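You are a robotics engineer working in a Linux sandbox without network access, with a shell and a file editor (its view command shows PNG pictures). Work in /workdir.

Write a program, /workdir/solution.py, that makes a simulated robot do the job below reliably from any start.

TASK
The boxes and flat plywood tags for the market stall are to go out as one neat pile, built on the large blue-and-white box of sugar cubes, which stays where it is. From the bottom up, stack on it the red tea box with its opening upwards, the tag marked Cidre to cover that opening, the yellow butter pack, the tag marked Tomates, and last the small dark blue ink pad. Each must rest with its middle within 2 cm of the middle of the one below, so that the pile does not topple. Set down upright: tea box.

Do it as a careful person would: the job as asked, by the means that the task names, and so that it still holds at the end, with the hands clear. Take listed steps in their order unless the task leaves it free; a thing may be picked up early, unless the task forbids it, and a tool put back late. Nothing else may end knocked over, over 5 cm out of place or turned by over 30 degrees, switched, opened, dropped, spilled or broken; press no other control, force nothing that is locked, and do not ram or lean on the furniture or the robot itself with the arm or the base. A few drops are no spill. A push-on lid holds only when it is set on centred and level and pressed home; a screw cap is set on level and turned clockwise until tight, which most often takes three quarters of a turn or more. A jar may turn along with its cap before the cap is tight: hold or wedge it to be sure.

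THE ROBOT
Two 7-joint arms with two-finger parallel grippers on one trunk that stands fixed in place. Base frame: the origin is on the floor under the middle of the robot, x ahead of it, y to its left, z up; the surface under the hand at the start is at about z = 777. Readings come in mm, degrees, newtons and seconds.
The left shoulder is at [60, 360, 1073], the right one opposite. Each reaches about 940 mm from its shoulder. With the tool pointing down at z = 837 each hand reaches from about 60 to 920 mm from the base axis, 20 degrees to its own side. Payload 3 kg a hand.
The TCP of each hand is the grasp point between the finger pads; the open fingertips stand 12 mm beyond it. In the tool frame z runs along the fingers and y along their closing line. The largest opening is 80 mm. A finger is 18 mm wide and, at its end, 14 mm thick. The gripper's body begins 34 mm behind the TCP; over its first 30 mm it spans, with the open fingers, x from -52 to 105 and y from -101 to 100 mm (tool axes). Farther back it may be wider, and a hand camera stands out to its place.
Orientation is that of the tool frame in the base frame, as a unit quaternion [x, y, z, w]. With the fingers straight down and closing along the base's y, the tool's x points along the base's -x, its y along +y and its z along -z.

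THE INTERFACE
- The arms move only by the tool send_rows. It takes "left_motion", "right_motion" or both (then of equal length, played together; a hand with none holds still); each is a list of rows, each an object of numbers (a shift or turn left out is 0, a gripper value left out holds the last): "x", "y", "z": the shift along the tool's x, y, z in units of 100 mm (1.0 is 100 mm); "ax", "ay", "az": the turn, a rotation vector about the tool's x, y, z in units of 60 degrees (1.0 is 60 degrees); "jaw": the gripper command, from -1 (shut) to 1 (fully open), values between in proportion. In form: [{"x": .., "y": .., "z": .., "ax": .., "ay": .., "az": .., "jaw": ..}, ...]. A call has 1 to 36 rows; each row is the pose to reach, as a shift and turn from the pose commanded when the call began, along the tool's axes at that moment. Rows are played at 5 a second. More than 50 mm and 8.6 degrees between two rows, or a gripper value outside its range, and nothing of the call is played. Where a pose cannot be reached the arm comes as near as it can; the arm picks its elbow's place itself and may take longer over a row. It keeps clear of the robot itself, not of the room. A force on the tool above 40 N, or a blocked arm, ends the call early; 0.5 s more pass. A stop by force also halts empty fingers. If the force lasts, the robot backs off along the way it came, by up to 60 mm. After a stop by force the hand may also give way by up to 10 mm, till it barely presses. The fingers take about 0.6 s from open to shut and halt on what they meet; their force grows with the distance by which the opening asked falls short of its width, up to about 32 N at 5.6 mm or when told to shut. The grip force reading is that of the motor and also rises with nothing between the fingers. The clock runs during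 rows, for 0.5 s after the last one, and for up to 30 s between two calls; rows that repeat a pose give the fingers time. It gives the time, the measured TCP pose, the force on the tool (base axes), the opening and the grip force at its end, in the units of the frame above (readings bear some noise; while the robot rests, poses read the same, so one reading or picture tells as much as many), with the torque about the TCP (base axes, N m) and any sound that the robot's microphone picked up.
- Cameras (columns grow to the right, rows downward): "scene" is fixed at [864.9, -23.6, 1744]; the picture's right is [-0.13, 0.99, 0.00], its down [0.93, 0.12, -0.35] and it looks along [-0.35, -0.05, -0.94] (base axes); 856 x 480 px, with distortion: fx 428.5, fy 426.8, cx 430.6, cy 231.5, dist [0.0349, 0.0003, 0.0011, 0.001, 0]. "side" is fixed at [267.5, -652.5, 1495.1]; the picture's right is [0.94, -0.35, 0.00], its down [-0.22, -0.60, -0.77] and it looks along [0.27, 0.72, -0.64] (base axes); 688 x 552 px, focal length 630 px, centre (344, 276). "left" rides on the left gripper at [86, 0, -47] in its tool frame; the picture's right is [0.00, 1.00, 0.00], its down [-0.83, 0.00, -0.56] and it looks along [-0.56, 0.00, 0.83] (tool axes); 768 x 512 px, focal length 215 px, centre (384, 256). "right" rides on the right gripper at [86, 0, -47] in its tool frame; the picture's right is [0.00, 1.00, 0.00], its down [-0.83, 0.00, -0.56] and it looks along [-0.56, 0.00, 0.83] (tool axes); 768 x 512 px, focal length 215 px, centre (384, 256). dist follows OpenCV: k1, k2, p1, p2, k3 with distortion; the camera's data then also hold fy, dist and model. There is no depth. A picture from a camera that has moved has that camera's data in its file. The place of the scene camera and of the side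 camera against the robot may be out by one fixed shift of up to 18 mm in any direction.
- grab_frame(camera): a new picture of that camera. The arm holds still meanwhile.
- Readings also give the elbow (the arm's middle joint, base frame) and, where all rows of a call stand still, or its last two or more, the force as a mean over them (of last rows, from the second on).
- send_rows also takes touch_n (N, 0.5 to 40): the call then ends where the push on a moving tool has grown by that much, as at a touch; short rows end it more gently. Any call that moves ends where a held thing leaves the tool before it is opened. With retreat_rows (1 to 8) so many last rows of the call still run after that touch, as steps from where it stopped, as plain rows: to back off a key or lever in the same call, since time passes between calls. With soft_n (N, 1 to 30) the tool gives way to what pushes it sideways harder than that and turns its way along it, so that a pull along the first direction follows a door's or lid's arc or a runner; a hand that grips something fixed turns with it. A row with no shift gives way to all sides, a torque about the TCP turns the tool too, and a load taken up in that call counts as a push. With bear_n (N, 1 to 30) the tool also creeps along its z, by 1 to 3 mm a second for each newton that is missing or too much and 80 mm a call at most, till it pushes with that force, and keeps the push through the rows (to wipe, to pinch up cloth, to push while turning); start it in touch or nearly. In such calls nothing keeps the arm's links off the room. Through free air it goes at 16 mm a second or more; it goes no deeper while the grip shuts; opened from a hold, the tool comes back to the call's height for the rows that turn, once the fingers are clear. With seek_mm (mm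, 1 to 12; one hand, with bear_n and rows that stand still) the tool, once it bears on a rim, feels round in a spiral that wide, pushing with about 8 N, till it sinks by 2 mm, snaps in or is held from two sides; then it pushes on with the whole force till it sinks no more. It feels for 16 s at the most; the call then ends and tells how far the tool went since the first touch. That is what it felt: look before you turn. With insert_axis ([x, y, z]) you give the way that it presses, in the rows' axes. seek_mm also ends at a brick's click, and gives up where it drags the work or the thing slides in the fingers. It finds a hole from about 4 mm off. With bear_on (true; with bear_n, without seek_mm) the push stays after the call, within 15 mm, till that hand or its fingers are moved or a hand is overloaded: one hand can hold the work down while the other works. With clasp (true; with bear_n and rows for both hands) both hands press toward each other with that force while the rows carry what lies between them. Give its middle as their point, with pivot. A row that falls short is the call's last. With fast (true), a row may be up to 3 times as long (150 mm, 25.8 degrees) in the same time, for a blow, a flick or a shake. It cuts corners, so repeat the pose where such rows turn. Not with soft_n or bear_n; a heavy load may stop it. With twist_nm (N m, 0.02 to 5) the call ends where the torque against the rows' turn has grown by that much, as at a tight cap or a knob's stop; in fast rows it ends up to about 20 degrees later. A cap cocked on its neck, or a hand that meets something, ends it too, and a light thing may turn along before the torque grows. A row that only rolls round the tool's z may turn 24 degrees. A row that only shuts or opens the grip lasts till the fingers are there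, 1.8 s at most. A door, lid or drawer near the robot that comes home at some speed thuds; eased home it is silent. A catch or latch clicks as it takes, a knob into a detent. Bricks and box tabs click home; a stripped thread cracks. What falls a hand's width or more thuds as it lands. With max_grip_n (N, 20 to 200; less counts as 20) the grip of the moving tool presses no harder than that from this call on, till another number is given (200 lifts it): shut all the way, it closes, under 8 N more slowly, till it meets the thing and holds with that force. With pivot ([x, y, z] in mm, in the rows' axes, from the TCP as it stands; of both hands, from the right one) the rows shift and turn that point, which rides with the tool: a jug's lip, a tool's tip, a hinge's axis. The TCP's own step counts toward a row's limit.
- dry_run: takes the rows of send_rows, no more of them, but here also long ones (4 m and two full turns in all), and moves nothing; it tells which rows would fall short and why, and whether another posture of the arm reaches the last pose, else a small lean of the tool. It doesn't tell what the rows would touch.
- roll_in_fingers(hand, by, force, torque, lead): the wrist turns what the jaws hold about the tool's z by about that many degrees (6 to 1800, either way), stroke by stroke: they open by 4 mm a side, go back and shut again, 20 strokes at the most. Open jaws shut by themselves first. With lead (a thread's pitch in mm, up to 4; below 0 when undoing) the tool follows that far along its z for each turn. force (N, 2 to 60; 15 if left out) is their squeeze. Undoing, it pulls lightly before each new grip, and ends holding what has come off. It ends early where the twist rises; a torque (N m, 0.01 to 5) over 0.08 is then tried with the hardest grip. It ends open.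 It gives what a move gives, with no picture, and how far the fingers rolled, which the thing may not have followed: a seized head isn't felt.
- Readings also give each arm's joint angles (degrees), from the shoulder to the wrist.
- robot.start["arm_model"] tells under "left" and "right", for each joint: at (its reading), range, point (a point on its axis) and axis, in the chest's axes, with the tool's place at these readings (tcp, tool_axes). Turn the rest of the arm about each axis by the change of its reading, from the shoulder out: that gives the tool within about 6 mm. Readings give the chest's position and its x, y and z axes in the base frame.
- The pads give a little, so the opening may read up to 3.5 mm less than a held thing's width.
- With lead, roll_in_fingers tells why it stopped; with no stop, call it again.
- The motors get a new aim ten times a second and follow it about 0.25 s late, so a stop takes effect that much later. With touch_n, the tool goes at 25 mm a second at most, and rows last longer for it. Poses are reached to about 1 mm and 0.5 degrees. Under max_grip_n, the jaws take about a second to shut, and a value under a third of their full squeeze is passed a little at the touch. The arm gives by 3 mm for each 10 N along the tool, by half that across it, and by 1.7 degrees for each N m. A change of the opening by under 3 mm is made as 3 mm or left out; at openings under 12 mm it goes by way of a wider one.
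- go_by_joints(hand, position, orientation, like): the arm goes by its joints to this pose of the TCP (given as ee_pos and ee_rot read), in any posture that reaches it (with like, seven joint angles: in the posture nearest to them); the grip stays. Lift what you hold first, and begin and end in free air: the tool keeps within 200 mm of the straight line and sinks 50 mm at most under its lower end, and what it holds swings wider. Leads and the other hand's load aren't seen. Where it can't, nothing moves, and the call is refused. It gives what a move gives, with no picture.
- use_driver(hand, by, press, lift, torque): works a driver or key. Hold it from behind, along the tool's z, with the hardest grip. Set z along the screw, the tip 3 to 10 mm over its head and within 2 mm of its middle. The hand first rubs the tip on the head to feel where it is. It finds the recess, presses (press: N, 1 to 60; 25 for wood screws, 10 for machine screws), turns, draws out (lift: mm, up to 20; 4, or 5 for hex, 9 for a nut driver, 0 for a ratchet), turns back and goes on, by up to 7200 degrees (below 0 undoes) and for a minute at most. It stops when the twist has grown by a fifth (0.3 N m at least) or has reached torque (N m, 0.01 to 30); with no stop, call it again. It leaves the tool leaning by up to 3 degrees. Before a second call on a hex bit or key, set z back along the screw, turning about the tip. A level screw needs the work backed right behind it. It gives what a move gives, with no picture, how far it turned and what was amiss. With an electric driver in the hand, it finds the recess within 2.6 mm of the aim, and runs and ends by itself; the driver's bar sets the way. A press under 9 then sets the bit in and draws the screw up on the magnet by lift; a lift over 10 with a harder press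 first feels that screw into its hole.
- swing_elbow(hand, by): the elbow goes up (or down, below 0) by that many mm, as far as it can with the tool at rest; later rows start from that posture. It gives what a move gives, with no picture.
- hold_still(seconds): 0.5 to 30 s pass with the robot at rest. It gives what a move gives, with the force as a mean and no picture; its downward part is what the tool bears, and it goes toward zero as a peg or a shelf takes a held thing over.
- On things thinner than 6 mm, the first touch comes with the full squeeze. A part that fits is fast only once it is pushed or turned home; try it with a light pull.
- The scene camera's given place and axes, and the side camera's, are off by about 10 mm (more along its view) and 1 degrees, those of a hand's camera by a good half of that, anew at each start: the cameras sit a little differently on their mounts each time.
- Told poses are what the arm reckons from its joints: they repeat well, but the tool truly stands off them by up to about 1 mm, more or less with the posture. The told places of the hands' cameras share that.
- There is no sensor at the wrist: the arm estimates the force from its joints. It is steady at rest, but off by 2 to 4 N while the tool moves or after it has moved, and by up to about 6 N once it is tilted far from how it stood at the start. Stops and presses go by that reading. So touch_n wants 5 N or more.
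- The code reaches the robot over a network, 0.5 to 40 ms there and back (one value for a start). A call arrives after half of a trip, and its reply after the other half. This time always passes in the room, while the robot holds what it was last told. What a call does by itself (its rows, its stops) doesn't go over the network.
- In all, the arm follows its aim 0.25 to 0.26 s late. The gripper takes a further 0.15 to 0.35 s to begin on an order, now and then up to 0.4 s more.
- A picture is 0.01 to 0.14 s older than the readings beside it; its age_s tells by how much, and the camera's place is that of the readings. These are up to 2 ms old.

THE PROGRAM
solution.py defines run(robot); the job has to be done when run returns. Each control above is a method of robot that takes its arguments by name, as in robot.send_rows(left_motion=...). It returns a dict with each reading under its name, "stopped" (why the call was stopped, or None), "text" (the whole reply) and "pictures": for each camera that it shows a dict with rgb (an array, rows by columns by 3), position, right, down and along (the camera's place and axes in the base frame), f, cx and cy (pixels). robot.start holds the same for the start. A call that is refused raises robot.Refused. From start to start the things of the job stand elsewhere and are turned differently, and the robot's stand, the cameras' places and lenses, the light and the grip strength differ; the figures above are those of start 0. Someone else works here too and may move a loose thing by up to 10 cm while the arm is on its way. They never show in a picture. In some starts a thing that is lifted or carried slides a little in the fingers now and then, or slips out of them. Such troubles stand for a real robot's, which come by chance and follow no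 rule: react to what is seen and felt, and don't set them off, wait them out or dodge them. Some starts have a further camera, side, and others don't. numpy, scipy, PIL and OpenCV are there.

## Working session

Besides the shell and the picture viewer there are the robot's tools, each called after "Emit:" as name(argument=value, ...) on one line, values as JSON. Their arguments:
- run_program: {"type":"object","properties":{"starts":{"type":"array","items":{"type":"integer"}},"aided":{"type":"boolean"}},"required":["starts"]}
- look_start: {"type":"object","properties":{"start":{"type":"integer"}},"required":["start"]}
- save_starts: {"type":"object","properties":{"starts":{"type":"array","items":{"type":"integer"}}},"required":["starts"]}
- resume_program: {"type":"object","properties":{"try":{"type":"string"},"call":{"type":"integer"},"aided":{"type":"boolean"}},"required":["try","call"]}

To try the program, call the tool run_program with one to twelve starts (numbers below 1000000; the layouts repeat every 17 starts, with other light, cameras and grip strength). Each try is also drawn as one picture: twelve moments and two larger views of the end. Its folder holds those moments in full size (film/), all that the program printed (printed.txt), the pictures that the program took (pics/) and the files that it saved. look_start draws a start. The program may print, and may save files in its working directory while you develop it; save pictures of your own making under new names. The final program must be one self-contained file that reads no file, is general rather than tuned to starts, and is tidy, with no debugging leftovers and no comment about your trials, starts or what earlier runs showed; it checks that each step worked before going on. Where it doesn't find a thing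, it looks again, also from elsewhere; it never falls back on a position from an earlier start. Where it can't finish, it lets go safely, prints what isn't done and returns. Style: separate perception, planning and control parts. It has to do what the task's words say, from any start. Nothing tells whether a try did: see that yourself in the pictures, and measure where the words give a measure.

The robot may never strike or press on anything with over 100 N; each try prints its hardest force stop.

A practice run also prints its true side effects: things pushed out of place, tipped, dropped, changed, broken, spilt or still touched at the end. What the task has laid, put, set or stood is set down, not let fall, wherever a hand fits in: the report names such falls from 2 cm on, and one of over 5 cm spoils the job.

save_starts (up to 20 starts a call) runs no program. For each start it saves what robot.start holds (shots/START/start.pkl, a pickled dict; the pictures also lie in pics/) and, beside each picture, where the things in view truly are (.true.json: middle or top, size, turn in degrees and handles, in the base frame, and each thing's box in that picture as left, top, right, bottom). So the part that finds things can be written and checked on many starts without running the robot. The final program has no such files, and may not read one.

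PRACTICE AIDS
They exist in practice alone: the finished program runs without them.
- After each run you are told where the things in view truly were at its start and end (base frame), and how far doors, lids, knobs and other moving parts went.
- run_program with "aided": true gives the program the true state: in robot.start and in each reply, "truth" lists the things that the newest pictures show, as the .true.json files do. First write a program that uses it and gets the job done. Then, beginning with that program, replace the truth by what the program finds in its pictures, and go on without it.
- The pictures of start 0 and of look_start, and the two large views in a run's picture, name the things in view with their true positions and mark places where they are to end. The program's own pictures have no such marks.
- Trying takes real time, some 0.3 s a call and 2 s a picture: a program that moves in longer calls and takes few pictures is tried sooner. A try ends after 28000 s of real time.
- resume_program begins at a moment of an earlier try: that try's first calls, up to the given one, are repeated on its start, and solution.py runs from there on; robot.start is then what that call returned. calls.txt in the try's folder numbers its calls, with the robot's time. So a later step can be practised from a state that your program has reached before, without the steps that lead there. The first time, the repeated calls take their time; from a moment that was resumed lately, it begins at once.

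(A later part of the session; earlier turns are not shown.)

```bash
cd /workdir && for s in 100 103; do sed -n '/Cidre: INJECTED/,$p' runs/016_start$s/printed.txt | grep -v '^   #\|CLUTTER\|^ *$' | cut -c1-165 | head -12; done;  sed -n '/ink pad: INJECTED/,$p' runs/016_start102/printed.txt | grep -v '^   #\|CLUTTER\|^ *$' | grep 'ink\|PLAN\|LOWER'| cut -c1-165 | head -20; cat tools/showfail.py | head -30; cat tools/mc.py
```

```text
Setback with the tag Cidre: INJECTED drop at [-58.  41. 129.]
  FIND #143 tag Cidre 5 views sup 0.94 ov 0.83 merit 1.52 at [486. 507. 779.] yaw 95 tilt 0 err [-1.   1.5  0.2] 0.7 ttilt 180 [97. 69.  3.] 0.2s
  TRACK #143 tea box 5 sup 0.83 ov 0.73 merit 1.34 gap 0.8 0.1 at [575. 537. 869.] yaw -86 tilt 0 err [-1.2  2.4 -1.2] 0.1 ttilt 0
  TRACK #143 sugar box 5 sup 0.95 ov 0.72 merit 1.45 gap 0.5 0.5 at [575. 536. 803.] yaw 94 tilt 0 err [-0.9  1.6 -1.3] -0.4 ttilt 0
  TRACK #143 butter pack 5 sup 0.91 ov 0.75 merit 1.44 gap 0.2 0.2 at [513. 393. 796.] yaw 178 tilt 0 err [-0.8  0.6 -0.7] 0.8 ttilt 0
  TRACK #143 tag Cidre 5 sup 0.94 ov 0.85 merit 1.53 gap 0.0 0.0 at [486. 507. 779.] yaw 95 tilt 0 err [-1.   1.5  0.2] 0.7 ttilt 180
  TRACK #143 tag Cidre 5 sup 0.99 ov 0.67 merit 1.46 gap 0.5 0.1 at [327. 529. 779.] yaw -2 tilt 0 err [-0.9 -2.1  0.1] 0.5 ttilt 0
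NO PLAN
  TRACK #158 tea box 5 sup 0.80 ov 0.72 merit 1.31 gap 0.8 0.0 at [575. 537. 869.] yaw -86 tilt 0 err [-0.4  2.4 -1.2] 0.1 ttilt 0
  TRACK #158 sugar box 5 sup 0.95 ov 0.76 merit 1.48 gap 1.4 0.1 at [577. 536. 803.] yaw 94 tilt 0 err [-0.8  0.2 -1.3] -0.3 ttilt 0
  TRACK #158 butter pack 5 sup 0.89 ov 0.75 merit 1.42 gap 0.6 0.2 at [513. 393. 796.] yaw 178 tilt 0 err [-1.2  1.  -0.7] 1.1 ttilt 0
  TRACK #158 tag Cidre 5 sup 0.97 ov 0.83 merit 1.55 gap 0.3 0.1 at [486. 507. 779.] yaw 95 tilt 0 err [-0.7  1.5  0.2] 0.6 ttilt 180
Setback with the tag Cidre: INJECTED drop at [-76. -18. 129.]
  FIND #252 tag Cidre 5 views sup 0.97 ov 0.91 merit 1.60 at [291. 330. 772.] yaw 74 tilt 0 err [-0.   0.1 -0. ] -0.9 ttilt 180 [97. 68.  3.] 0.4s
  TRACK #252 tea box 5 sup 0.73 ov 0.64 merit 1.18 gap 1.1 0.2 at [334. 494. 863.] yaw 83 tilt 0 err [-1.1  0.7 -1.4] 0.6 ttilt 0
  TRACK #252 sugar box 5 sup 0.88 ov 0.60 merit 1.30 gap 0.2 0.3 at [334. 494. 796.] yaw 83 tilt 0 err [-0.9  0.2 -1.7] 0.5 ttilt 0
  TRACK #252 tag Cidre 5 sup 0.96 ov 0.91 merit 1.60 gap 0.0 0.0 at [291. 330. 772.] yaw 74 tilt 0 err [ 0.  0. -0.] -0.9 ttilt 180
  dry right hand would fall short: row 8 (row 8: the arm would meet the other arm; short by 12.0 mm and 1.0 degrees; another posture of the arm reaches the last pose
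  dry right hand would fall short: row 12 (row 12: the arm would meet the other arm; short by 12.0 mm and 1.0 degrees; no clear posture reaches the last pose from he
  dry right hand would fall short: row 12, 14 (row 12: the arm would meet the other arm; short by 36.0 mm and 3.0 degrees; no clear posture reaches the last pose fro
  dry right hand would fall short: row 6, 7, 8, 9, 10, 11, 12, 13, 14 (row 6: joint 7 at its end (1 is at the shoulder); short by 21.0 mm and 70.0 degrees; another p
  dry right hand would fall short: row 6, 7, 8, 9, 10, 11, 12, 13, 14 (row 6: joint 7 at its end (1 is at the shoulder); short by 21.0 mm and 71.0 degrees; another p
NO PLAN
  TRACK #274 tea box 5 sup 0.80 ov 0.68 merit 1.27 gap 0.5 0.7 at [334. 494. 863.] yaw 83 tilt 0 err [-1.6  0.8 -1.4] 1.2 ttilt 0
Setback with the ink pad: INJECTED drop at [ 45.  59. 187.]
  FIND #346 ink pad 5 views sup 0.76 ov 0.51 merit 1.12 at [1274.   32.  806.] yaw 74 tilt 15 err [-775.1  393.7   21.5] 24.6 ttilt 180 BIGERR [87. 57. 14.] 2.7s
  FIND #362 ink pad 10 views sup 0.72 ov 0.54 merit 1.10 at [1295.   34.  798.] yaw 101 tilt 14 err [-790.7  408.8   14.3] 51.6 ttilt 180 BIGERR [87. 57. 14.] 5.6s
  FIND #378 ink pad 5 views sup 0.70 ov 0.61 merit 1.12 at [ 469. -295.  787.] yaw 49 tilt 17 err [-0.5  0.6  3.3] -0.3 ttilt 180 [87. 57. 14.] 2.9s
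  TRACK #378 ink pad 5 sup 0.80 ov 0.61 merit 1.22 gap 0.1 0.3 at [ 469. -295.  787.] yaw 49 tilt 17 err [-0.6  0.6  3.2] -0.2 ttilt 180
PLAN #379 ink pad REMOVE right cost 1.4 grip [0. 0. 1.] [49.  0.] [49.  0.] by [25. 25. -3.] 73 7.7s
  TRACK #381 ink pad 1 sup 0.72 ov 0.46 merit 1.04 gap 6.3 16.4 at [ 466. -298.  783.] yaw 48 tilt 3 err [ 4.2  0.4 -1. ] -1.2 ttilt 180
Setback with the ink pad: the ink pad does not show where it should be
  TRACK #397 ink pad 5 sup 0.65 ov 0.46 merit 0.97 gap 4.7 4.8 at [ 466. -299.  786.] yaw 50 tilt 21 err [4.1 1.1 2.4] 0.5 ttilt 180
  FIND #397 ink pad 5 views sup 0.82 ov 0.57 merit 1.22 at [1350.   31.  784.] yaw 123 tilt 0 err [-824.8  451.3    0.2] 73.6 ttilt 180 BIGERR [87. 57. 14.] 2.5s
NO PLAN
  TRACK #412 ink pad 5 sup 0.54 ov 0.53 merit 0.91 gap 9.9 4.8 at [1342.   25.  784.] yaw 127 tilt 0 err [-815.1  449.6    0.2] 78.4 ttilt 180 BIGERR
  FIND #412 ink pad 5 views sup 0.64 ov 0.57 merit 1.04 at [1325.   22.  794.] yaw 136 tilt 12 err [-801.1  438.5    9.7] 86.7 ttilt 180 BIGERR [87. 57. 14.] 2.4s
  TRACK #412 ink pad 5 sup 0.76 ov 0.57 merit 1.15 gap 3.7 4.0 at [1324.   26.  793.] yaw 139 tilt 13 err [-803.6  435.9    9.1] -89.7 ttilt 180 BIGERR
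NO PLAN
NO PLAN
Not stacked: ink pad.
import sys; args=sys.argv[1:]
exec(open('/workdir/tools/mc.py').read().split("if __name__")[0])
ims=[]
for f in args:
    s,name,T=pickle.load(open(f'/tmp/fail_{f}.pkl','rb')); sc,R=seen_scene(s); sc=replace(sc,things={k:Box(*v) for k,v in T.items()})
    im=np.full((400,400,3),255,np.uint8); c=sc.things[name].centre[:2]; p=lambda q:np.int32(200-(q[...,:2]-c)[...,::-1]*.8)
    for q in sc.clutter: cv2.circle(im,tuple(p(q)),1,(0,int(max(0,200-3*(q[2]-sc.floor))),255),-1)
    cv2.polylines(im,[p(sc.outline)],True,(0,200,0))
    for k,b in sc.things.items(): cv2.polylines(im,[p(b.corners[[0,2,6,4]])],True,(255,0,0) if k==name else (0,0,0)); cv2.putText(im,k[-7:],tuple(p(b.centre)),0,.35,(0,0,0))
    for r in R: cv2.circle(im,tuple(p(r.shoulder)),int(790*.8),(200,200,200))
    cv2.putText(im,f,(4,14),0,.5,(0,0,0)); im[:,0]=0; ims.append(im)
cv2.imwrite('viz/a.png',np.hstack(ims))
exec(open('/workdir/tools/plantest.py').read().split('def sim')[0])
SC=pickle.load(open('data/scenes.pkl','rb')); NS=sorted(SC,key=lambda n:n%17); ONE=list({n%17:n for n in NS}.values())
def seen_scene(n):
    S,st=SC[n]
    class R: start=st
    return Scene({k:Box(p,z) for k,(p,z,_) in S['things'].items()},S['clutter'],S['outline'],S['floor']),[Arm(R,k).reach for k in SIDES]
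def kind(scene,m): return 'push' if m.pushing else 'stack' if is_stacked(scene.with_thing(m.name,scene.things[m.name].at(m.goal)),m.name,5) else 'move'
def sim(scene,reaches,until=None,stop_before=None):
    out=[]
    for n in range(14):
        U=unstacked(scene)
        if not U or (until and until not in U) or U[0]==stop_before: return scene,out,True
        t=time.time(); m=next(plan_next(scene,reaches),None)
        if m is None: return scene,out+['NOPLAN'],False
        b=scene.things[m.name]; k=kind(scene,m); nm=m.name.split()[m.name in TAGS][:3]
        out.append(f"{nm}{'' if k=='stack' else '/'+k+str(round(b.at(m.goal).offset_from(b)))}:{m.side[0]} c{m.cost:.0f} g{localise(b.pose,m.start[:3,3])[0]:.0f} l{tool_angles(m.start)[1]:.0f}"+(f" {time.time()-t:.0f}s" if time.time()-t>4 else ''))
        g=b.at(m.goal)
        if k!='stack': g=g.at(level_pose((*g.centre[:2],scene.floor+g.size[2]/2),g.yaw))
        if b.tilt>5:
            while footprint_room(g,scene.things[SUGAR].points)<1: g=g.at(shifted(g.pose,2*b.levelled().parting(scene.things[SUGAR])[1][:2]+unit(g.centre-scene.things[SUGAR].centre)[:2]))
        scene=scene.with_thing(m.name,g)
    return scene,out,False
if __name__=='__main__':
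  if sys.argv[1]=='all':
    for s in NS: print(s%17,s,' | '.join(sim(*seen_scene(s))[1]).replace('-0 ','0 ').replace(' g0','').replace(' l0',''))
  elif sys.argv[1]=='new':
    rng=np.random.default_rng(int(sys.argv[2])); TS=[true_scene(s)[0] for s in range(17)]; ok=tot=0
    fr=lambda sc:level_pose((0,0,0),np.median([wrap(sc.things[n].yaw,180) for n in PILE[1:]]))
    for it in range(int(sys.argv[3])):
        s=ONE[rng.integers(len(ONE))]; sc,R=seen_scene(s); F=fr(sc); T=sc.things; sc=sc.without(*PILE)
        for n in PILE:
            for _ in range(999):
                o=TS[rng.integers(17)]; c=transform(F,localise(fr(o),o.things[n].centre))[:2]+rng.normal(size=2)*30
                g=T[n].at(level_pose((*c,T[n].centre[2]),T[n].yaw if n!=SUGAR else rng.uniform(0,180)))
                if footprint_room(g,sc.obstacles())>10 and sc.depth(g.centre)>40 and 190<min(np.linalg.norm(c-r.shoulder[:2]) for r in R)<903: break
            sc=sc.with_thing(n,g)
        _,out,good=sim(sc,R); ok+=good; tot+=1
        if not good: pickle.dump((s,unstacked(_)[0],{k:(b.pose,b.size) for k,b in _.things.items()}),open(f'/tmp/fail_new_{sys.argv[2]}_{it}.pkl','wb'))
        if not good or len(out)>8: print(it,s,[round(min(np.linalg.norm(sc.things[n].centre[:2]-r.shoulder[:2]) for r in R)) for n in PILE],' | '.join(out),flush=True)
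    print(ok,tot)
  else:
    rng=np.random.default_rng(int(sys.argv[2])); ok=tot=0
    for s in ONE:
        sc0,R=seen_scene(s)
        for name in (CIDRE,BUTTER,TOMATES,INK):
            sc0,_,good=sim(sc0,R,stop_before=name); b=sc0.things[name]; su=sc0.things[SUGAR]
            if sys.argv[1]=='lean' and name==BUTTER or rng.random()<.4: continue
            near=lambda g:unit((g.centre-su.centre)[:2])@unit((b.centre-su.centre)[:2])>.5
            for _ in range(1500):
                if sys.argv[1]=='flat':
                    g=b.at(level_pose((*su.centre[:2]+rng.uniform(-150,150,2),sc0.floor+b.size[2]/2),rng.uniform(0,180)))
                    if near(g) and 0<footprint_room(g,sc0.obstacles(name)) and footprint_room(g,su.points)<15: break
                else:
                    face=rng.integers(4); half=su.size[face%2]/2; ax=rng.integers(2); L=b.size[ax]; a=rng.uniform(35,80); sn,cs=np.sin(np.radians(a)),np.cos(np.radians(a))
                    foot=min(L*cs,su.size[2]*cs/sn)
                    p=level_pose((*su.centre[:2],sc0.floor),su.yaw+90*face)@make_pose((half+foot-L/2*cs+b.size[2]/2*sn,rng.uniform(-1,1)*su.size[1-face%2]/2,L/2*sn+b.size[2]/2*cs),Rotation.from_euler('y',a,degrees=True))@level_pose((0,0,0),90*ax)
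                    g=b.at(p)
                    if near(g) and g.distance(sc0.obstacles(name)).min()>-1: break
            if sc0.depth(g.centre)<20: continue
            sc=sc0.with_thing(name,g).extended([g.centre[:2]]); _,out,good=sim(sc,R,until=name); tot+=1; ok+=good
            if not good: pickle.dump((s,name,{k:(b.pose,b.size) for k,b in _.things.items()}),open(f'/tmp/fail_{sys.argv[1]}_{s}_{name[-3:]}.pkl','wb'))
            if not good or len(out)>3: print(s,name,localise(su.pose,g.centre).round(),round(wrap(g.yaw-su.yaw,180)),round(g.tilt),'depth %.0f'%sc.depth(g.centre),'dist',[round(np.linalg.norm(g.centre[:2]-r.shoulder[:2])) for r in R],' | '.join(out),flush=True)
    print(ok,tot)
```

```bash
cd /workdir && wc -l src/*.py && cat tools/build.sh && cat src/00_head.py src/20_plan.py
```

```text
   240 src/00_head.py
   204 src/10_see.py
   475 src/15_find.py
   537 src/20_plan.py
   158 src/30_arm.py
    27 src/35_spy.py
   131 src/40_aided1.py
   105 src/40_aided2.py
   231 src/40_job.py
    71 src/50_spy.py
    16 src/55_drop.py
  2195 total
#!/bin/bash
cd /workdir; cat src/00_head.py src/10_see.py <(echo) src/15_find.py src/20_plan.py src/30_arm.py src/40_job.py > final.py
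if [ "$1" = drop ]; then cat final.py src/50_spy.py src/55_drop.py > solution.py; elif [ "$1" = dev ]; then cat final.py src/50_spy.py > solution.py; else cp final.py solution.py; fi
python3 -c "import solution" && wc -l solution.py; awk 'length>120{print "long line",FNR,length}' final.py
"""Stack the tea box, two tags, the butter pack and the ink pad on the sugar box.

Lengths are in mm and angles in degrees. Poses are 4 x 4 matrices, in the base
frame unless their name says otherwise.
"""

import contextlib
import functools
import itertools
from dataclasses import dataclass, replace

import cv2
import numpy as np
from scipy import ndimage
from scipy.optimize import least_squares
from scipy.spatial import cKDTree
from scipy.spatial.transform import Rotation

SUGAR, TEA, BUTTER, INK = "sugar box", "tea box", "butter pack", "ink pad"
CIDRE, TOMATES = "tag Cidre", "tag Tomates"
TAGS = (CIDRE, TOMATES)
PILE = (SUGAR, TEA, CIDRE, BUTTER, TOMATES, INK)
BELOW = dict(zip(PILE[1:], PILE))
SIDES = ("left", "right")

# Rough length, width and height; the pictures and the fingers refine them.
ROUGH_SIZE = {
    SUGAR: (170, 112, 54),
    TEA: (140, 66, 78),
    CIDRE: (100, 70, 3),
    BUTTER: (100, 62, 40),
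    TOMATES: (100, 70, 3),
    INK: (90, 60, 14),
}
ROUGH_COUNTER_Z = 777.0


class Setback(Exception):
    """A step did not work; it may after another look."""


# ---------------------------------------------------------------------------
# Geometry
# ---------------------------------------------------------------------------


def make_pose(position=(0, 0, 0), rotation=None):
    pose = np.eye(4)
    pose[:3, 3] = position
    if rotation is not None:
        pose[:3, :3] = rotation.as_matrix()
    return pose


def level_pose(position, yaw):
    return make_pose(position, Rotation.from_euler("z", yaw, degrees=True))


def tool_pose(position, yaw, lean=0.0):
    """Fingers down, leaning ahead by lean; the camera looks toward yaw."""
    return make_pose(position, Rotation.from_euler("ZY", [yaw, 180 - lean], degrees=True))


def tool_angles(pose):
    """The yaw and lean of a tool pose."""
    yaw = np.arctan2(-pose[0, 1], pose[1, 1])
    ahead = pose[0, 2] * np.cos(yaw) + pose[1, 2] * np.sin(yaw)
    return np.degrees(yaw), np.degrees(np.arctan2(ahead, -pose[2, 2]))


def shifted(pose, shift):
    moved = pose.copy()
    moved[..., :len(shift), 3] += shift
    return moved


def raised(pose, height):
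    return shifted(pose, (0, 0, height))


def transform(pose, points):
    return points @ pose[:3, :3].T + pose[:3, 3]


def localise(pose, points):
    return (points - pose[:3, 3]) @ pose[:3, :3]


def pose_gap(first, second):
    """The distance and the angle between two poses."""
    turn = Rotation.from_matrix(first[:3, :3].T @ second[:3, :3])
    return np.linalg.norm(first[:3, 3] - second[:3, 3]), np.degrees(turn.magnitude())


def blend(first, second, share):
    """The pose that share of the way from the first to the second."""
    change = np.linalg.inv(first) @ second
    return first @ make_pose(share * change[:3, 3], Rotation.from_matrix(change[:3, :3]) ** share)


def wrap(angle, period=360.0):
    return (angle + period / 2) % period - period / 2


def unit(vectors):
    return vectors / np.maximum(np.linalg.norm(vectors, axis=-1, keepdims=True), 1e-9)


def grid_points(*axes):
    return np.stack(np.meshgrid(*axes, indexing="ij"), axis=-1).reshape(-1, len(axes))


def box_distance(points, low, high):
    """Signed distance of points from the axis-aligned box between two corners."""
    outside = np.maximum(np.asarray(low) - points, points - np.asarray(high))
    return np.linalg.norm(np.maximum(outside, 0), axis=-1) + np.minimum(outside.max(axis=-1), 0)


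@dataclass(frozen=True)
class Box:
    """A cuboid; as it lies, its own x runs along it, y across and z upward."""

    pose: np.ndarray
    size: np.ndarray

    @property
    def centre(self):
        return self.pose[:3, 3]

    @property
    def yaw(self):
        return np.degrees(np.arctan2(self.pose[1, 0], self.pose[0, 0]))

    @property
    def tilt(self):
        return np.degrees(np.arccos(min(self.pose[2, 2], 1.0)))

    @property
    def corners(self):
        return transform(self.pose, grid_points(*[(-0.5, 0.5)] * 3) * self.size)

    @property
    def top(self):
        return self.corners[:, 2].max()

    @property
    def bottom(self):
        return self.corners[:, 2].min()

    def at(self, pose):
        return replace(self, pose=pose)

    def grown(self, growth):
        return replace(self, size=self.size + growth)

    def levelled(self):
        """The level box that holds this one."""
        pose = level_pose(self.centre, self.yaw)
        return replace(self, pose=pose, size=np.ptp(localise(pose, self.corners), axis=0).round(3))

    def distance(self, points):
        return box_distance(localise(self.pose, points), -self.size / 2, self.size / 2)

    def offset_from(self, other):
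        return np.linalg.norm(self.centre[:2] - other.centre[:2])

    def parting(self, other):
        """The gap to another box, and the normal (toward this one) and offset of a plane between them."""
        axes = np.vstack([sign * box.pose[:3, :3].T for box in (self, other) for sign in (1, -1)])
        own, others = (self.corners @ axes.T).min(axis=0), (other.corners @ axes.T).max(axis=0)
        best = np.argmax(own - others)
        return own[best] - others[best], axes[best], others[best]

    def rests_on(self, other):
        gap, normal, _ = self.parting(other)
        return gap < 8 and normal[2] > 0.7 and self.centre[2] > other.centre[2] + 1

    def may_hide(self, other, eye):
        _, normal, offset = self.parting(other)
        return eye @ normal > offset

    def surface(self, spacing=6.0):
        """Points all over the six faces."""
        counts = np.ceil(self.size / spacing).astype(int) + 1
        points = grid_points(*[np.linspace(-0.5, 0.5, count) for count in counts])
        return transform(self.pose, points[np.abs(points).max(axis=1) > 0.499] * self.size)

    def points(self):
        return self.surface()


@dataclass(frozen=True)
class Scene:
    """The job's things by name, points on all else, and the counter's outline and height.

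    mishaps are the places where moves failed; doubted things did not show where they are noted.
    """

    things: dict
    clutter: np.ndarray
    outline: np.ndarray
    floor: float
    mishaps: tuple = ()
    doubted: frozenset = frozenset()

    @property
    def missing(self):
        return [name for name in PILE if not self.has(name)]

    def has(self, name):
        return name in self.things and name not in self.doubted

    def obstacles(self, but=None):
        return np.vstack([self.clutter, *(box.points for name, box in self.things.items() if name != but)])

    def with_thing(self, name, box):
        return replace(self, things={**self.things, name: box}, doubted=self.doubted - {name})

    def without(self, *names):
        return replace(self, things={name: box for name, box in self.things.items() if name not in names})

    def extended(self, places):
        """The scene with these places taken into the counter's outline."""
        return replace(self, outline=cv2.convexHull(np.float32([*self.outline, *places]))[:, 0])

    def is_burdened(self, name):
        return any(other.rests_on(self.things[name]) for other in self.without(name).things.values())

    def depth(self, position):
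        """How far a position lies inside the counter's outline."""
        return cv2.pointPolygonTest(np.float32(self.outline), tuple(map(float, position[:2])), True)


def unexplored(middle):
    """A bare, wide counter of about the right height."""
    square = middle[:2] + 550 * np.array([(1, 1), (-1, 1), (-1, -1), (1, -1)])
    return Scene({}, np.empty((0, 3)), square, ROUGH_COUNTER_Z)


# ---------------------------------------------------------------------------
# Planning
# ---------------------------------------------------------------------------

FULL_OPENING = 80.0
TIP_BEYOND, FINGER_HALF_WIDTH, FINGER_THICKNESS = 12.5, 9.0, 14.0
WRIST_BEHIND, WRIST_ASIDE = 207.0, 88.0
WRIST_NEAREST, WRIST_FARTHEST = 212.0, 708.0
OUTWARD = {"left": 1.0, "right": -1.0}
BODY = slice(3, None)
HOVER = 65.0
LEAST_CLEARANCE = 2.5
PUSH_RUN_UP = 5.0
NEAT_OFFSET, GREATEST_OFFSET = 11.0, 19.0
ASKEW, STEEP = 5.0, 60.0
REMOVAL_COST, PUSH_COST, MISHAP_COST, RELAY_COST, BLOCKED_COST = 1.3, 2.0, 3.0, 6.0, 20.0

# The tool's position (ahead, leftward, upward), yaw and lean for looking at a place.
LOOKOUTS = (((-30, 0, 290), 0, 0), ((0, 60, 230), -65, 0), ((50, 0, 200), 0, -22),
            ((0, -60, 230), 65, 0), ((0, 0, 190), 0, 14))

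# The tool's turn from the direction of a push, its opening and its cost.
PUSHING_HANDS = ((0, 24, 0.0), (180, 24, 0.0), (0, 0, 0.5), (180, 0, 0.5), (90, 0, 1.0), (270, 0, 1.0))


def hand_parts(opening):
    """Boxes (low and high corner, tool frame) that hold the half of a hand with y > 0."""
    gap = opening / 2
    return (
        ((-FINGER_HALF_WIDTH, gap, -8), (FINGER_HALF_WIDTH, gap + FINGER_THICKNESS, TIP_BEYOND)),
        ((-10, gap, -16), (10, gap + 20, -8)),
        ((-11, gap, -36), (11, gap + 26, -16)),
        ((-23, -101, -60), (23, 101, -34)),
        ((-33, -104, -140), (33, 104, -60)),
        ((-55, -90, -230), (55, 90, -100)),
        ((-53, -18, -100), (107, 18, -42)),
    )


def clearance(pose, opening, points, parts=slice(None)):
    """How far a hand at this pose stays from the points, up to 15 mm."""
    local = localise(pose, points)
    local[:, 1] = np.abs(local[:, 1])
    room = 15.0
    for low, high in hand_parts(opening)[parts]:
        close = local[(local[:, 2] < high[2] + room) & (local[:, 1] < high[1] + room)]
        room = box_distance(close, low, high).min(initial=room)
    return room


def hand_surface(parts=slice(None), spacing=20):
    """Points all over the open hand, in its tool frame."""
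    half = np.vstack([Box(make_pose(np.add(low, high) / 2), np.subtract(high, low)).surface(spacing)
                      for low, high in hand_parts(FULL_OPENING)[parts]])
    return np.vstack([half, half * (1, -1, 1)])


def tip_depth(lean):
    """How far the lowest point of the fingers lies under the TCP."""
    lean = np.radians(lean)
    return TIP_BEYOND * np.cos(lean) + FINGER_HALF_WIDTH * abs(np.sin(lean))


@dataclass(frozen=True)
class Reach:
    """Where one arm can bring its tool, judged by the place of its wrist."""

    side: str
    shoulder: np.ndarray
    roll_range: tuple

    def _wrist_offsets(self, poses):
        """From the shoulder to the wrist, and the direction from there to the tool's axis."""
        axis = poses[..., :3, 2]
        arm = poses[..., :3, 3] - WRIST_BEHIND * axis - self.shoulder
        aside = unit(arm - (arm * axis).sum(-1, keepdims=True) * axis)
        return arm - WRIST_ASIDE * aside, aside

    def wrist(self, poses):
        """The wrist's distance from the shoulder and the last joint's angle."""
        arm, aside = self._wrist_offsets(poses)
        roll = np.arctan2(-(aside * poses[..., :3, 1]).sum(-1), -(aside * poses[..., :3, 0]).sum(-1))
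        middle = np.mean(self.roll_range)
        return np.linalg.norm(arm, axis=-1), middle + wrap(OUTWARD[self.side] * np.degrees(roll) - middle)

    def wrist_underside(self, pose):
        """Points of a level plate that the wrist's housings stay above."""
        plate = grid_points(np.arange(-120, 121, 40), np.arange(-120, 121, 40), (-60,))
        return self.shoulder + self._wrist_offsets(pose)[0] + plate[np.hypot(*plate.T[:2]) < 130]

    def cost(self, poses):
        """0 for an easy pose, more for a strained one, infinite out of reach."""
        span, roll = self.wrist(poses)
        from_other_shoulder = np.linalg.norm(self._wrist_offsets(poses)[0] + self.shoulder * (0, 2, 0), axis=-1)
        strain = (np.maximum(span - 660, 0) / 40 + np.maximum(290 - span, 0) / 50
                  + np.maximum(310 - from_other_shoulder, 0) / 50)
        allowed = ((span > WRIST_NEAREST) & (span < WRIST_FARTHEST)
                   & (roll > self.roll_range[0] + 12) & (roll < self.roll_range[1] - 12))
        return np.where(allowed, strain ** 2 + (roll / 150) ** 4, np.inf)

    def work_cost(self, poses):
        """The cost of coming down on poses from above."""
        return np.maximum.reduce([self.cost(raised(poses, rise)) for rise in (0, HOVER, 110)])

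    def bearing(self, position):
        return np.degrees(np.arctan2(*(position[:2] - self.shoulder[:2])[::-1]))

    def at_bearing(self, bearing, radius, height):
        return transform(level_pose((*self.shoulder[:2], 0), bearing), np.array([radius, 0, height]))

    def unwound_yaw(self, pose):
        """The tool's yaw, counted so that the last joint can turn between any two."""
        middle = self.bearing(pose[:3, 3]) + OUTWARD[self.side] * np.mean(self.roll_range)
        return middle + wrap(tool_angles(pose)[0] - middle)

    def within(self, pose, margin=0.0):
        """The pose, moved toward or away from the shoulder until it is in reach."""
        outward = unit(pose[:2, 3] - self.shoulder[:2])
        for _ in range(6):
            span = self.wrist(pose)[0]
            wanted = np.clip(span, WRIST_NEAREST + margin, WRIST_FARTHEST - margin)
            pose = shifted(pose, outward * (wanted - span))
        return pose

    def sweep(self, start, goal):
        """Poses from start to goal that stay in reach and turn the way the wrist allows."""
        ends = np.array([[*pose[:3, 3], self.unwound_yaw(pose), tool_angles(pose)[1]] for pose in (start, goal)])
        count = int(max(pose_gap(start, goal)[0] / 25, np.ptp(ends[:, 3]) / 15)) + 2
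        between = [tool_pose(row[:3], *row[3:]) for row in np.linspace(*ends, count)[1:-1]]
        return [start, *map(self.within, between), goal]


@dataclass(frozen=True)
class Move:
    """One hand, going from the tool pose start to end, carries or pushes a thing to the pose goal."""

    name: str
    side: str
    start: np.ndarray
    end: np.ndarray
    goal: np.ndarray
    opening: float
    cost: float
    pushing: bool = False

    def course(self, reach, now):
        """A few poses that outline the hand's whole way from where it is now."""
        over_start, over_end = raised(self.start, HOVER), raised(self.end, HOVER)
        return [*reach.sweep(now, over_start)[::-4][::-1], self.start,
                *reach.sweep(over_start, over_end)[::-3][::-1], self.end]


def cheapest(moves, count=None):
< truncated lines 411-499 >
...les):
                    moves.append(Move(name, reach.side, picks[grip], place, goal, opening, by_goal[index]))
        moves = cheapest(moves, count)
    return moves


def pose_on(below, box, yaw):
    return level_pose((*below.centre[:2], below.top + box.size[2] / 2), yaw)


def stacking_goals(scene, name, reaches):
    """(pose, cost) for each way that a thing may lie on the pile."""
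    box, below = scene.things[name], scene.things[BELOW[name]]
    if name == CIDRE:
        return [(pose_on(below, box, below.yaw + turn), 0.0) for turn in (0, 180)]
    goals = []
    for turn in range(0, 180, 15):
        cost = 0.0 if turn == 0 else 4.0 + abs(wrap(turn, 180)) / 30
        if name == TEA:
            cost += upper_layers_cost(scene, box.at(pose_on(below, box, below.yaw + turn)), reaches)
        goals += [(pose_on(below, box, below.yaw + turn + end), cost) for end in (0, 180)]
    return goals


def upper_layers_cost(scene, below, reaches):
    """How hard it is to line up the rest of the pile with a tea box that stands so."""
    total = 0.0
    for name in filter(scene.has, PILE[2:]):
        box = scene.things[name]
        goals = [(pose_on(below, box, below.yaw + end), 0.0) for end in (0, 180)]
        moves = plan_transfers(scene, name, goals, reaches, prepared=True)
        total += min([move.cost for move in moves] + [BLOCKED_COST])
        below = box.at(goals[0][0])
    return total


def footprint_room(box, obstacles):
    """How far the obstacles stay from a thing, as seen from above."""
    half = box.size[:2] / 2
    return box_distance(localise(box.pose, obstacles)[:, :2], -half, half).min(initial=99.0)


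def is_safe_place(scene, position, margin):
    """Whether a position is that far from the counter's edges, and a hand's width from a wall behind it."""
    return scene.depth(position) >= margin and scene.depth(position[:2] + 110 * unit(position[:2])) > 0


def pushers(box, heading):
    """(tool pose, opening, cost) for each way to stand at the back of a thing that is to go toward heading."""
    frame = level_pose((*box.centre[:2], box.bottom), heading)
    slant, asides = wrap(heading - box.yaw, 90), [0.0]
    if box.tilt > ASKEW:
        corners = localise(frame, box.corners)
        foot = np.clip(corners[corners[:, 2] < 5, 1].mean(), -16, 16)
        asides = [foot / 2, foot + 4 * np.sign(foot)]
    facing, tip = heading - slant * (abs(slant) < 20), 0.8 if is_thin(box) else 5.0
    for aside, (turn, opening, cost), lean in itertools.product(asides, PUSHING_HANDS, range(-48, 25, 12)):
        pose = tool_pose(transform(frame, np.array([0, aside, tip + tip_depth(lean)])), facing + turn, lean)
        yield shifted(pose, -TIP_BEYOND * pose[:2, 2]), opening, cost + (slant / 25) ** 2 + (lean / 30) ** 2


def behind(box, pose, opening, way):
    """A tool pose, drawn back against a way until the hand has a short run-up to a thing."""
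    back = next(back for back in range(20, 300, 10) if clearance(shifted(pose, -back * way), opening, box.points) > 12)
    for _ in range(3):
        back -= clearance(shifted(pose, -back * way), opening, box.points) - PUSH_RUN_UP
    return shifted(pose, -back * way)


def free_lengths(scene, box, way, obstacles):
    """How far a thing may slide along a way, coming no nearer to other things or to the counter's edge."""
    level = box.levelled()
    least_room, least_depth = min(footprint_room(level, obstacles) - 2, 3), min(scene.depth(box.centre) - 2, 30)
    for length in range(20, 141, 20):
        moved = level.at(shifted(level.pose, length * way))
        if footprint_room(moved, obstacles) < least_room:
            return
        if is_safe_place(scene, moved.centre, least_depth):
            yield length


def pushes_toward(scene, name, heading, reaches, obstacles):
    """For each arm and length, the best way to push a thing toward heading without touching anything else."""
    box, way = scene.things[name], level_pose((0, 0, 0), heading)[:2, 0]
    lengths = list(free_lengths(scene, box, way, obstacles))
    best = {}
    for pose, opening, hand_cost in sorted(pushers(box, heading), key=lambda hand: hand[2]) if lengths else ():
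        start = behind(box, pose, opening, way)
        for length in range(0, lengths[-1] + 1, 20):
            end = shifted(start, (length + PUSH_RUN_UP + 1) * way) if length else start
            if clearance(end, opening, obstacles) < 3.5:
                break
            for reach in reaches if length in lengths else ():
                cost = PUSH_COST + hand_cost + length / 80 + mishap_cost(scene, start)
                limit = best[reach.side, length].cost if (reach.side, length) in best else np.inf
                if cost < limit and (cost := cost + reach.work_cost(np.array([start, end])).max()) < limit:
                    if wrist_is_clear(reach, (start, end), obstacles):
                        goal = shifted(box.pose, length * way)
                        best[reach.side, length] = Move(name, reach.side, start, end, goal, opening, cost, True)
    return best.values()


def pushes(scene, name, reaches):
    """Ways to push a thing along the counter."""
    box, near = scene.things[name], scene.obstacles(name)
    near = near[(np.linalg.norm(near[:, :2] - box.centre[:2], axis=1) < 330) & (near[:, 2] > box.bottom + 2)]
    for heading in box.yaw + np.arange(0, 360, 15):
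        yield from pushes_toward(scene, name, heading, reaches, near)


def removals(scene, name, pile, reaches):
    """Ways to carry a thing to a place on the counter where it is easy to take later."""
    box = scene.things[name]
    if not plan_transfers(scene, name, [(box.pose, 0.0)], reaches):
        return
    now, later = scene.obstacles(name), outlook(scene, name, pile).obstacles(name)
    middle_grip = tool_pose((0, 0, TIP_BEYOND - box.size[2] / 2), 0)
    goals = []
    for shift in grid_points(*[np.arange(-400, 401, 25)] * 2):
        goal = box.at(level_pose((*box.centre[:2] + shift, scene.floor + box.size[2] / 2), box.yaw))
        if is_safe_place(scene, goal.centre, 45) and (room := footprint_room(goal, now)) > 10:
            cost = goal.offset_from(box) / 300 + (max(40 - room, 0) / 25) ** 2
            goals.append((goal.pose, cost + crowding_cost(goal.pose @ middle_grip, FULL_OPENING, later)))
    goals.sort(key=lambda goal: goal[1])
    for first, last in itertools.pairwise((0, 1, 3, 6, 10, 16, 25, 40, 70, 140)):
        for reach in reaches:
            for move in plan_transfers(scene, name, goals[first:last], [reach]):
                yield replace(move, cost=REMOVAL_COST + move.cost / 2)


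def confinement(scene, name, reaches):
    """A cost that falls as a thing gets clear of the others and nearer to an arm."""
    box = scene.things[name].levelled()
    distance = min(np.linalg.norm(box.centre[:2] - reach.shoulder[:2]) for reach in reaches)
    return max(50 - footprint_room(box, scene.obstacles(name)), 0) / 2 + max(distance - 700, 0) / 2


def outcome(scene, move):
    return scene.with_thing(move.name, scene.things[move.name].at(move.goal))


def plan_levelling(scene, name, pile, reaches):
    """Moves that bring a leaning thing to lie flat, face up if they can; the best first."""
    box, moves = scene.things[name], []
    for move in pushes(scene, name, reaches):
        way = move.goal[:3, 3] - box.centre
        face_down, too_short = 1 + unit(way) @ box.pose[:3, 2], max(60 - np.linalg.norm(way), 0) / 40
        moves.append(replace(move, cost=move.cost + face_down + too_short
                             + confinement(outcome(scene, move), name, reaches) / 4))
    if abs(box.pose[2, 1]) < 0.4:
        for move in removals(scene.with_thing(name, box.levelled()), name, pile, reaches):
            flat = raised(move.goal, scene.floor - box.at(move.goal).bottom)
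            moves.append(replace(move, goal=flat, cost=move.cost + 6 * (box.tilt > STEEP)))
    return cheapest(moves, 16)


def outlook(scene, name, pile):
    """The scene when a thing's turn comes; pile holds the poses planned for it and the others."""
    for earlier in itertools.takewhile(lambda other: other != name, pile):
        scene = scene.with_thing(earlier, scene.things[earlier].at(pile[earlier]))
    return scene


def stacking_cost(scene, name, pile, reaches):
    goals = [(pile[name] @ level_pose((0, 0, 0), turn), 0.0) for turn in (0, 180)]
    later = outlook(scene, name, pile)
    moves = plan_transfers(later, name, goals, reaches)
    return min(moves[0].cost, BLOCKED_COST) if moves else BLOCKED_COST + confinement(later, name, reaches)


def plan_pile(scene, names, reaches):
    """The pose that each of these things is to have on the pile."""
    pile = {}
    for name in names:
        goals = stacking_goals(scene, name, reaches)
        moves = plan_transfers(scene, name, goals, reaches, prepared=True)
        pile[name] = moves[0].goal if moves else goals[0][0]
        scene = scene.with_thing(name, scene.things[name].at(pile[name]))
    return pile


def plan_clearing(scene, pile, reaches):
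    """Moves on the counter that are worth making to free the things still to stack."""
    names = list(pile)
    costs = {name: stacking_cost(scene, name, pile, reaches) for name in names}
    for hard in sorted((name for name in names if costs[name] > REMOVAL_COST + 1), key=costs.get, reverse=True):
        movers = [name for name in names if scene.things[name].offset_from(scene.things[hard]) < 130]
        moves = [move for name in movers for move in removals(scene, name, pile, reaches)]
        moves += [move for name in movers if is_squat(scene.things[name]) for move in pushes(scene, name, reaches)]
        best = {}
        for move in cheapest(moves):
            limit = best[move.side].cost if move.side in best else costs[hard]
            after, cost = outcome(scene, move), move.cost
            for name in sorted(names, key=lambda name: name != hard):
                if cost < limit:
                    cost += max(stacking_cost(after, name, pile, reaches) - costs[name] * (name != hard), 0)
            if cost < limit:
                best[move.side] = replace(move, cost=cost)
        yield from cheapest(best.values())


def is_stacked(scene, name, tolerance):
    """Whether a thing lies level on the middle of the one that belongs under it."""
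    if not (scene.has(name) and scene.has(BELOW[name])):
        return False
    box, below = scene.things[name], scene.things[BELOW[name]]
    covers = name != CIDRE or abs(wrap(box.yaw - below.yaw, 180)) < tolerance
    return covers and box.tilt < ASKEW and abs(box.bottom - below.top) < 12 and box.offset_from(below) < tolerance


def unstacked(scene, tolerance=NEAT_OFFSET):
    """The things that are not yet in their places, from the bottom up."""
    def in_place(name):
        buried = scene.has(name) and scene.is_burdened(name)
        return is_stacked(scene, name, GREATEST_OFFSET if buried else tolerance)

    return list(itertools.dropwhile(in_place, PILE[1:]))


def plan_next(scene, reaches):
    """Moves that bring the pile on, the best first."""
    names = list(itertools.takewhile(scene.has, unstacked(scene)))
    if not names or not scene.has(SUGAR):
        return
    pile = plan_pile(scene, names, reaches)
    for name in names:
        if scene.things[name].tilt > ASKEW:
            yield from plan_levelling(scene, name, pile, reaches)
    if scene.things[names[0]].tilt <= ASKEW:
        yield from plan_clearing(scene, pile, reaches)
        yield from plan_transfers(scene, names[0], stacking_goals(scene, names[0], reaches), reaches, 16)


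def headroom(load):
    """How far a carried thing is kept above others; a tall one may slide down in the fingers."""
    return 22 + min(load.size[2] / 2.5, 16)


def safe_heights(reach, poses, scene, load=None):
    """For each tool pose, the least height that keeps the hand and its load (tool frame) off everything."""
    grid, obstacles = Grid(reach.shoulder, 1200, 5.0), scene.obstacles()
    tops = np.full((grid.count,) * 2, scene.floor + (80.0 if load is None else 5.0))
    np.maximum.at(tops, tuple(grid.cells(obstacles).T), obstacles[:, 2])
    tops = ndimage.maximum_filter(tops, 11)
    hand, heights = hand_surface(), []
    for pose in poses:
        points = np.vstack([transform(pose, hand), reach.wrist_underside(pose)]) - (0, 0, 20)
        if load is not None:
            points = np.vstack([points, transform(raised(pose, -headroom(load)), load.points)])
        heights.append(pose[2, 3] + (tops[tuple(grid.cells(points).T)] - points[:, 2]).max())
    return np.array(heights)


def plan_route(reach, start, goal, scene, load=None):
    """Waypoints up from start, over everything in the scene and down to goal."""
    sweep = np.array(reach.sweep(start, goal))
    heights = safe_heights(reach, sweep, scene, load)
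    heights[[0, -1]] = np.maximum(heights[[0, -1]], (start[2, 3], goal[2, 3]))
    steps_apart = np.abs(np.subtract.outer(*[np.arange(len(sweep))] * 2))
    heights = (heights - 30 * np.maximum(steps_apart - 1, 0)).max(axis=1)
    heights = np.minimum(np.maximum.accumulate(heights), np.maximum.accumulate(heights[::-1])[::-1])
    return [*(reach.within(raised(pose, height - pose[2, 3])) for pose, height in zip(sweep, heights)), goal]


def plan_lookouts(reach, place, scene, radii):
    """Tool poses, clear of the other arm's shoulder, from which the camera sees a place from several sides."""
    radius = np.clip(np.linalg.norm(place[:2] - reach.shoulder[:2]), *radii)
    for bearing in reach.bearing(place) + OUTWARD[reach.side] * np.arange(0, 45, 4):
        frame = level_pose(reach.at_bearing(bearing, radius, scene.floor), bearing)
        if np.linalg.norm(frame[:2, 3] - reach.shoulder[:2] * (1, -1)) > 430:
            break
    poses = [reach.within(frame @ tool_pose(position, yaw, lean), 20) for position, yaw, lean in LOOKOUTS]
    heights = safe_heights(reach, poses, scene) + 25
    return [reach.within(raised(pose, max(height - pose[2, 3], 0)), 10) for pose, height in zip(poses, heights)]


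def plan_close_looks(scene):
    """The middles of the groups in which the things lie, from right to left."""
    places, middles = np.array([box.centre[:2] for box in scene.things.values()]), []
    while len(places):
        group = np.linalg.norm(places - places[places[:, 1].argmin()], axis=1) < 190
        middles.append((places[group].min(axis=0) + places[group].max(axis=0)) / 2)
        places = places[~group]
    return middles


def plan_parking(reach, other, work):
    """A pose high up near an arm's own shoulder, clear of the other arm at its work places."""
    links = np.vstack([np.linspace(other.shoulder[:2], place[:2], 12) for place in work])
    for bearing in OUTWARD[reach.side] * np.arange(0, 76, 15):
        position = reach.at_bearing(bearing, 350, reach.shoulder[2] + 60)
        if np.linalg.norm(links - position[:2], axis=1).min() > 300:
            break
    return tool_pose(position, bearing)
```

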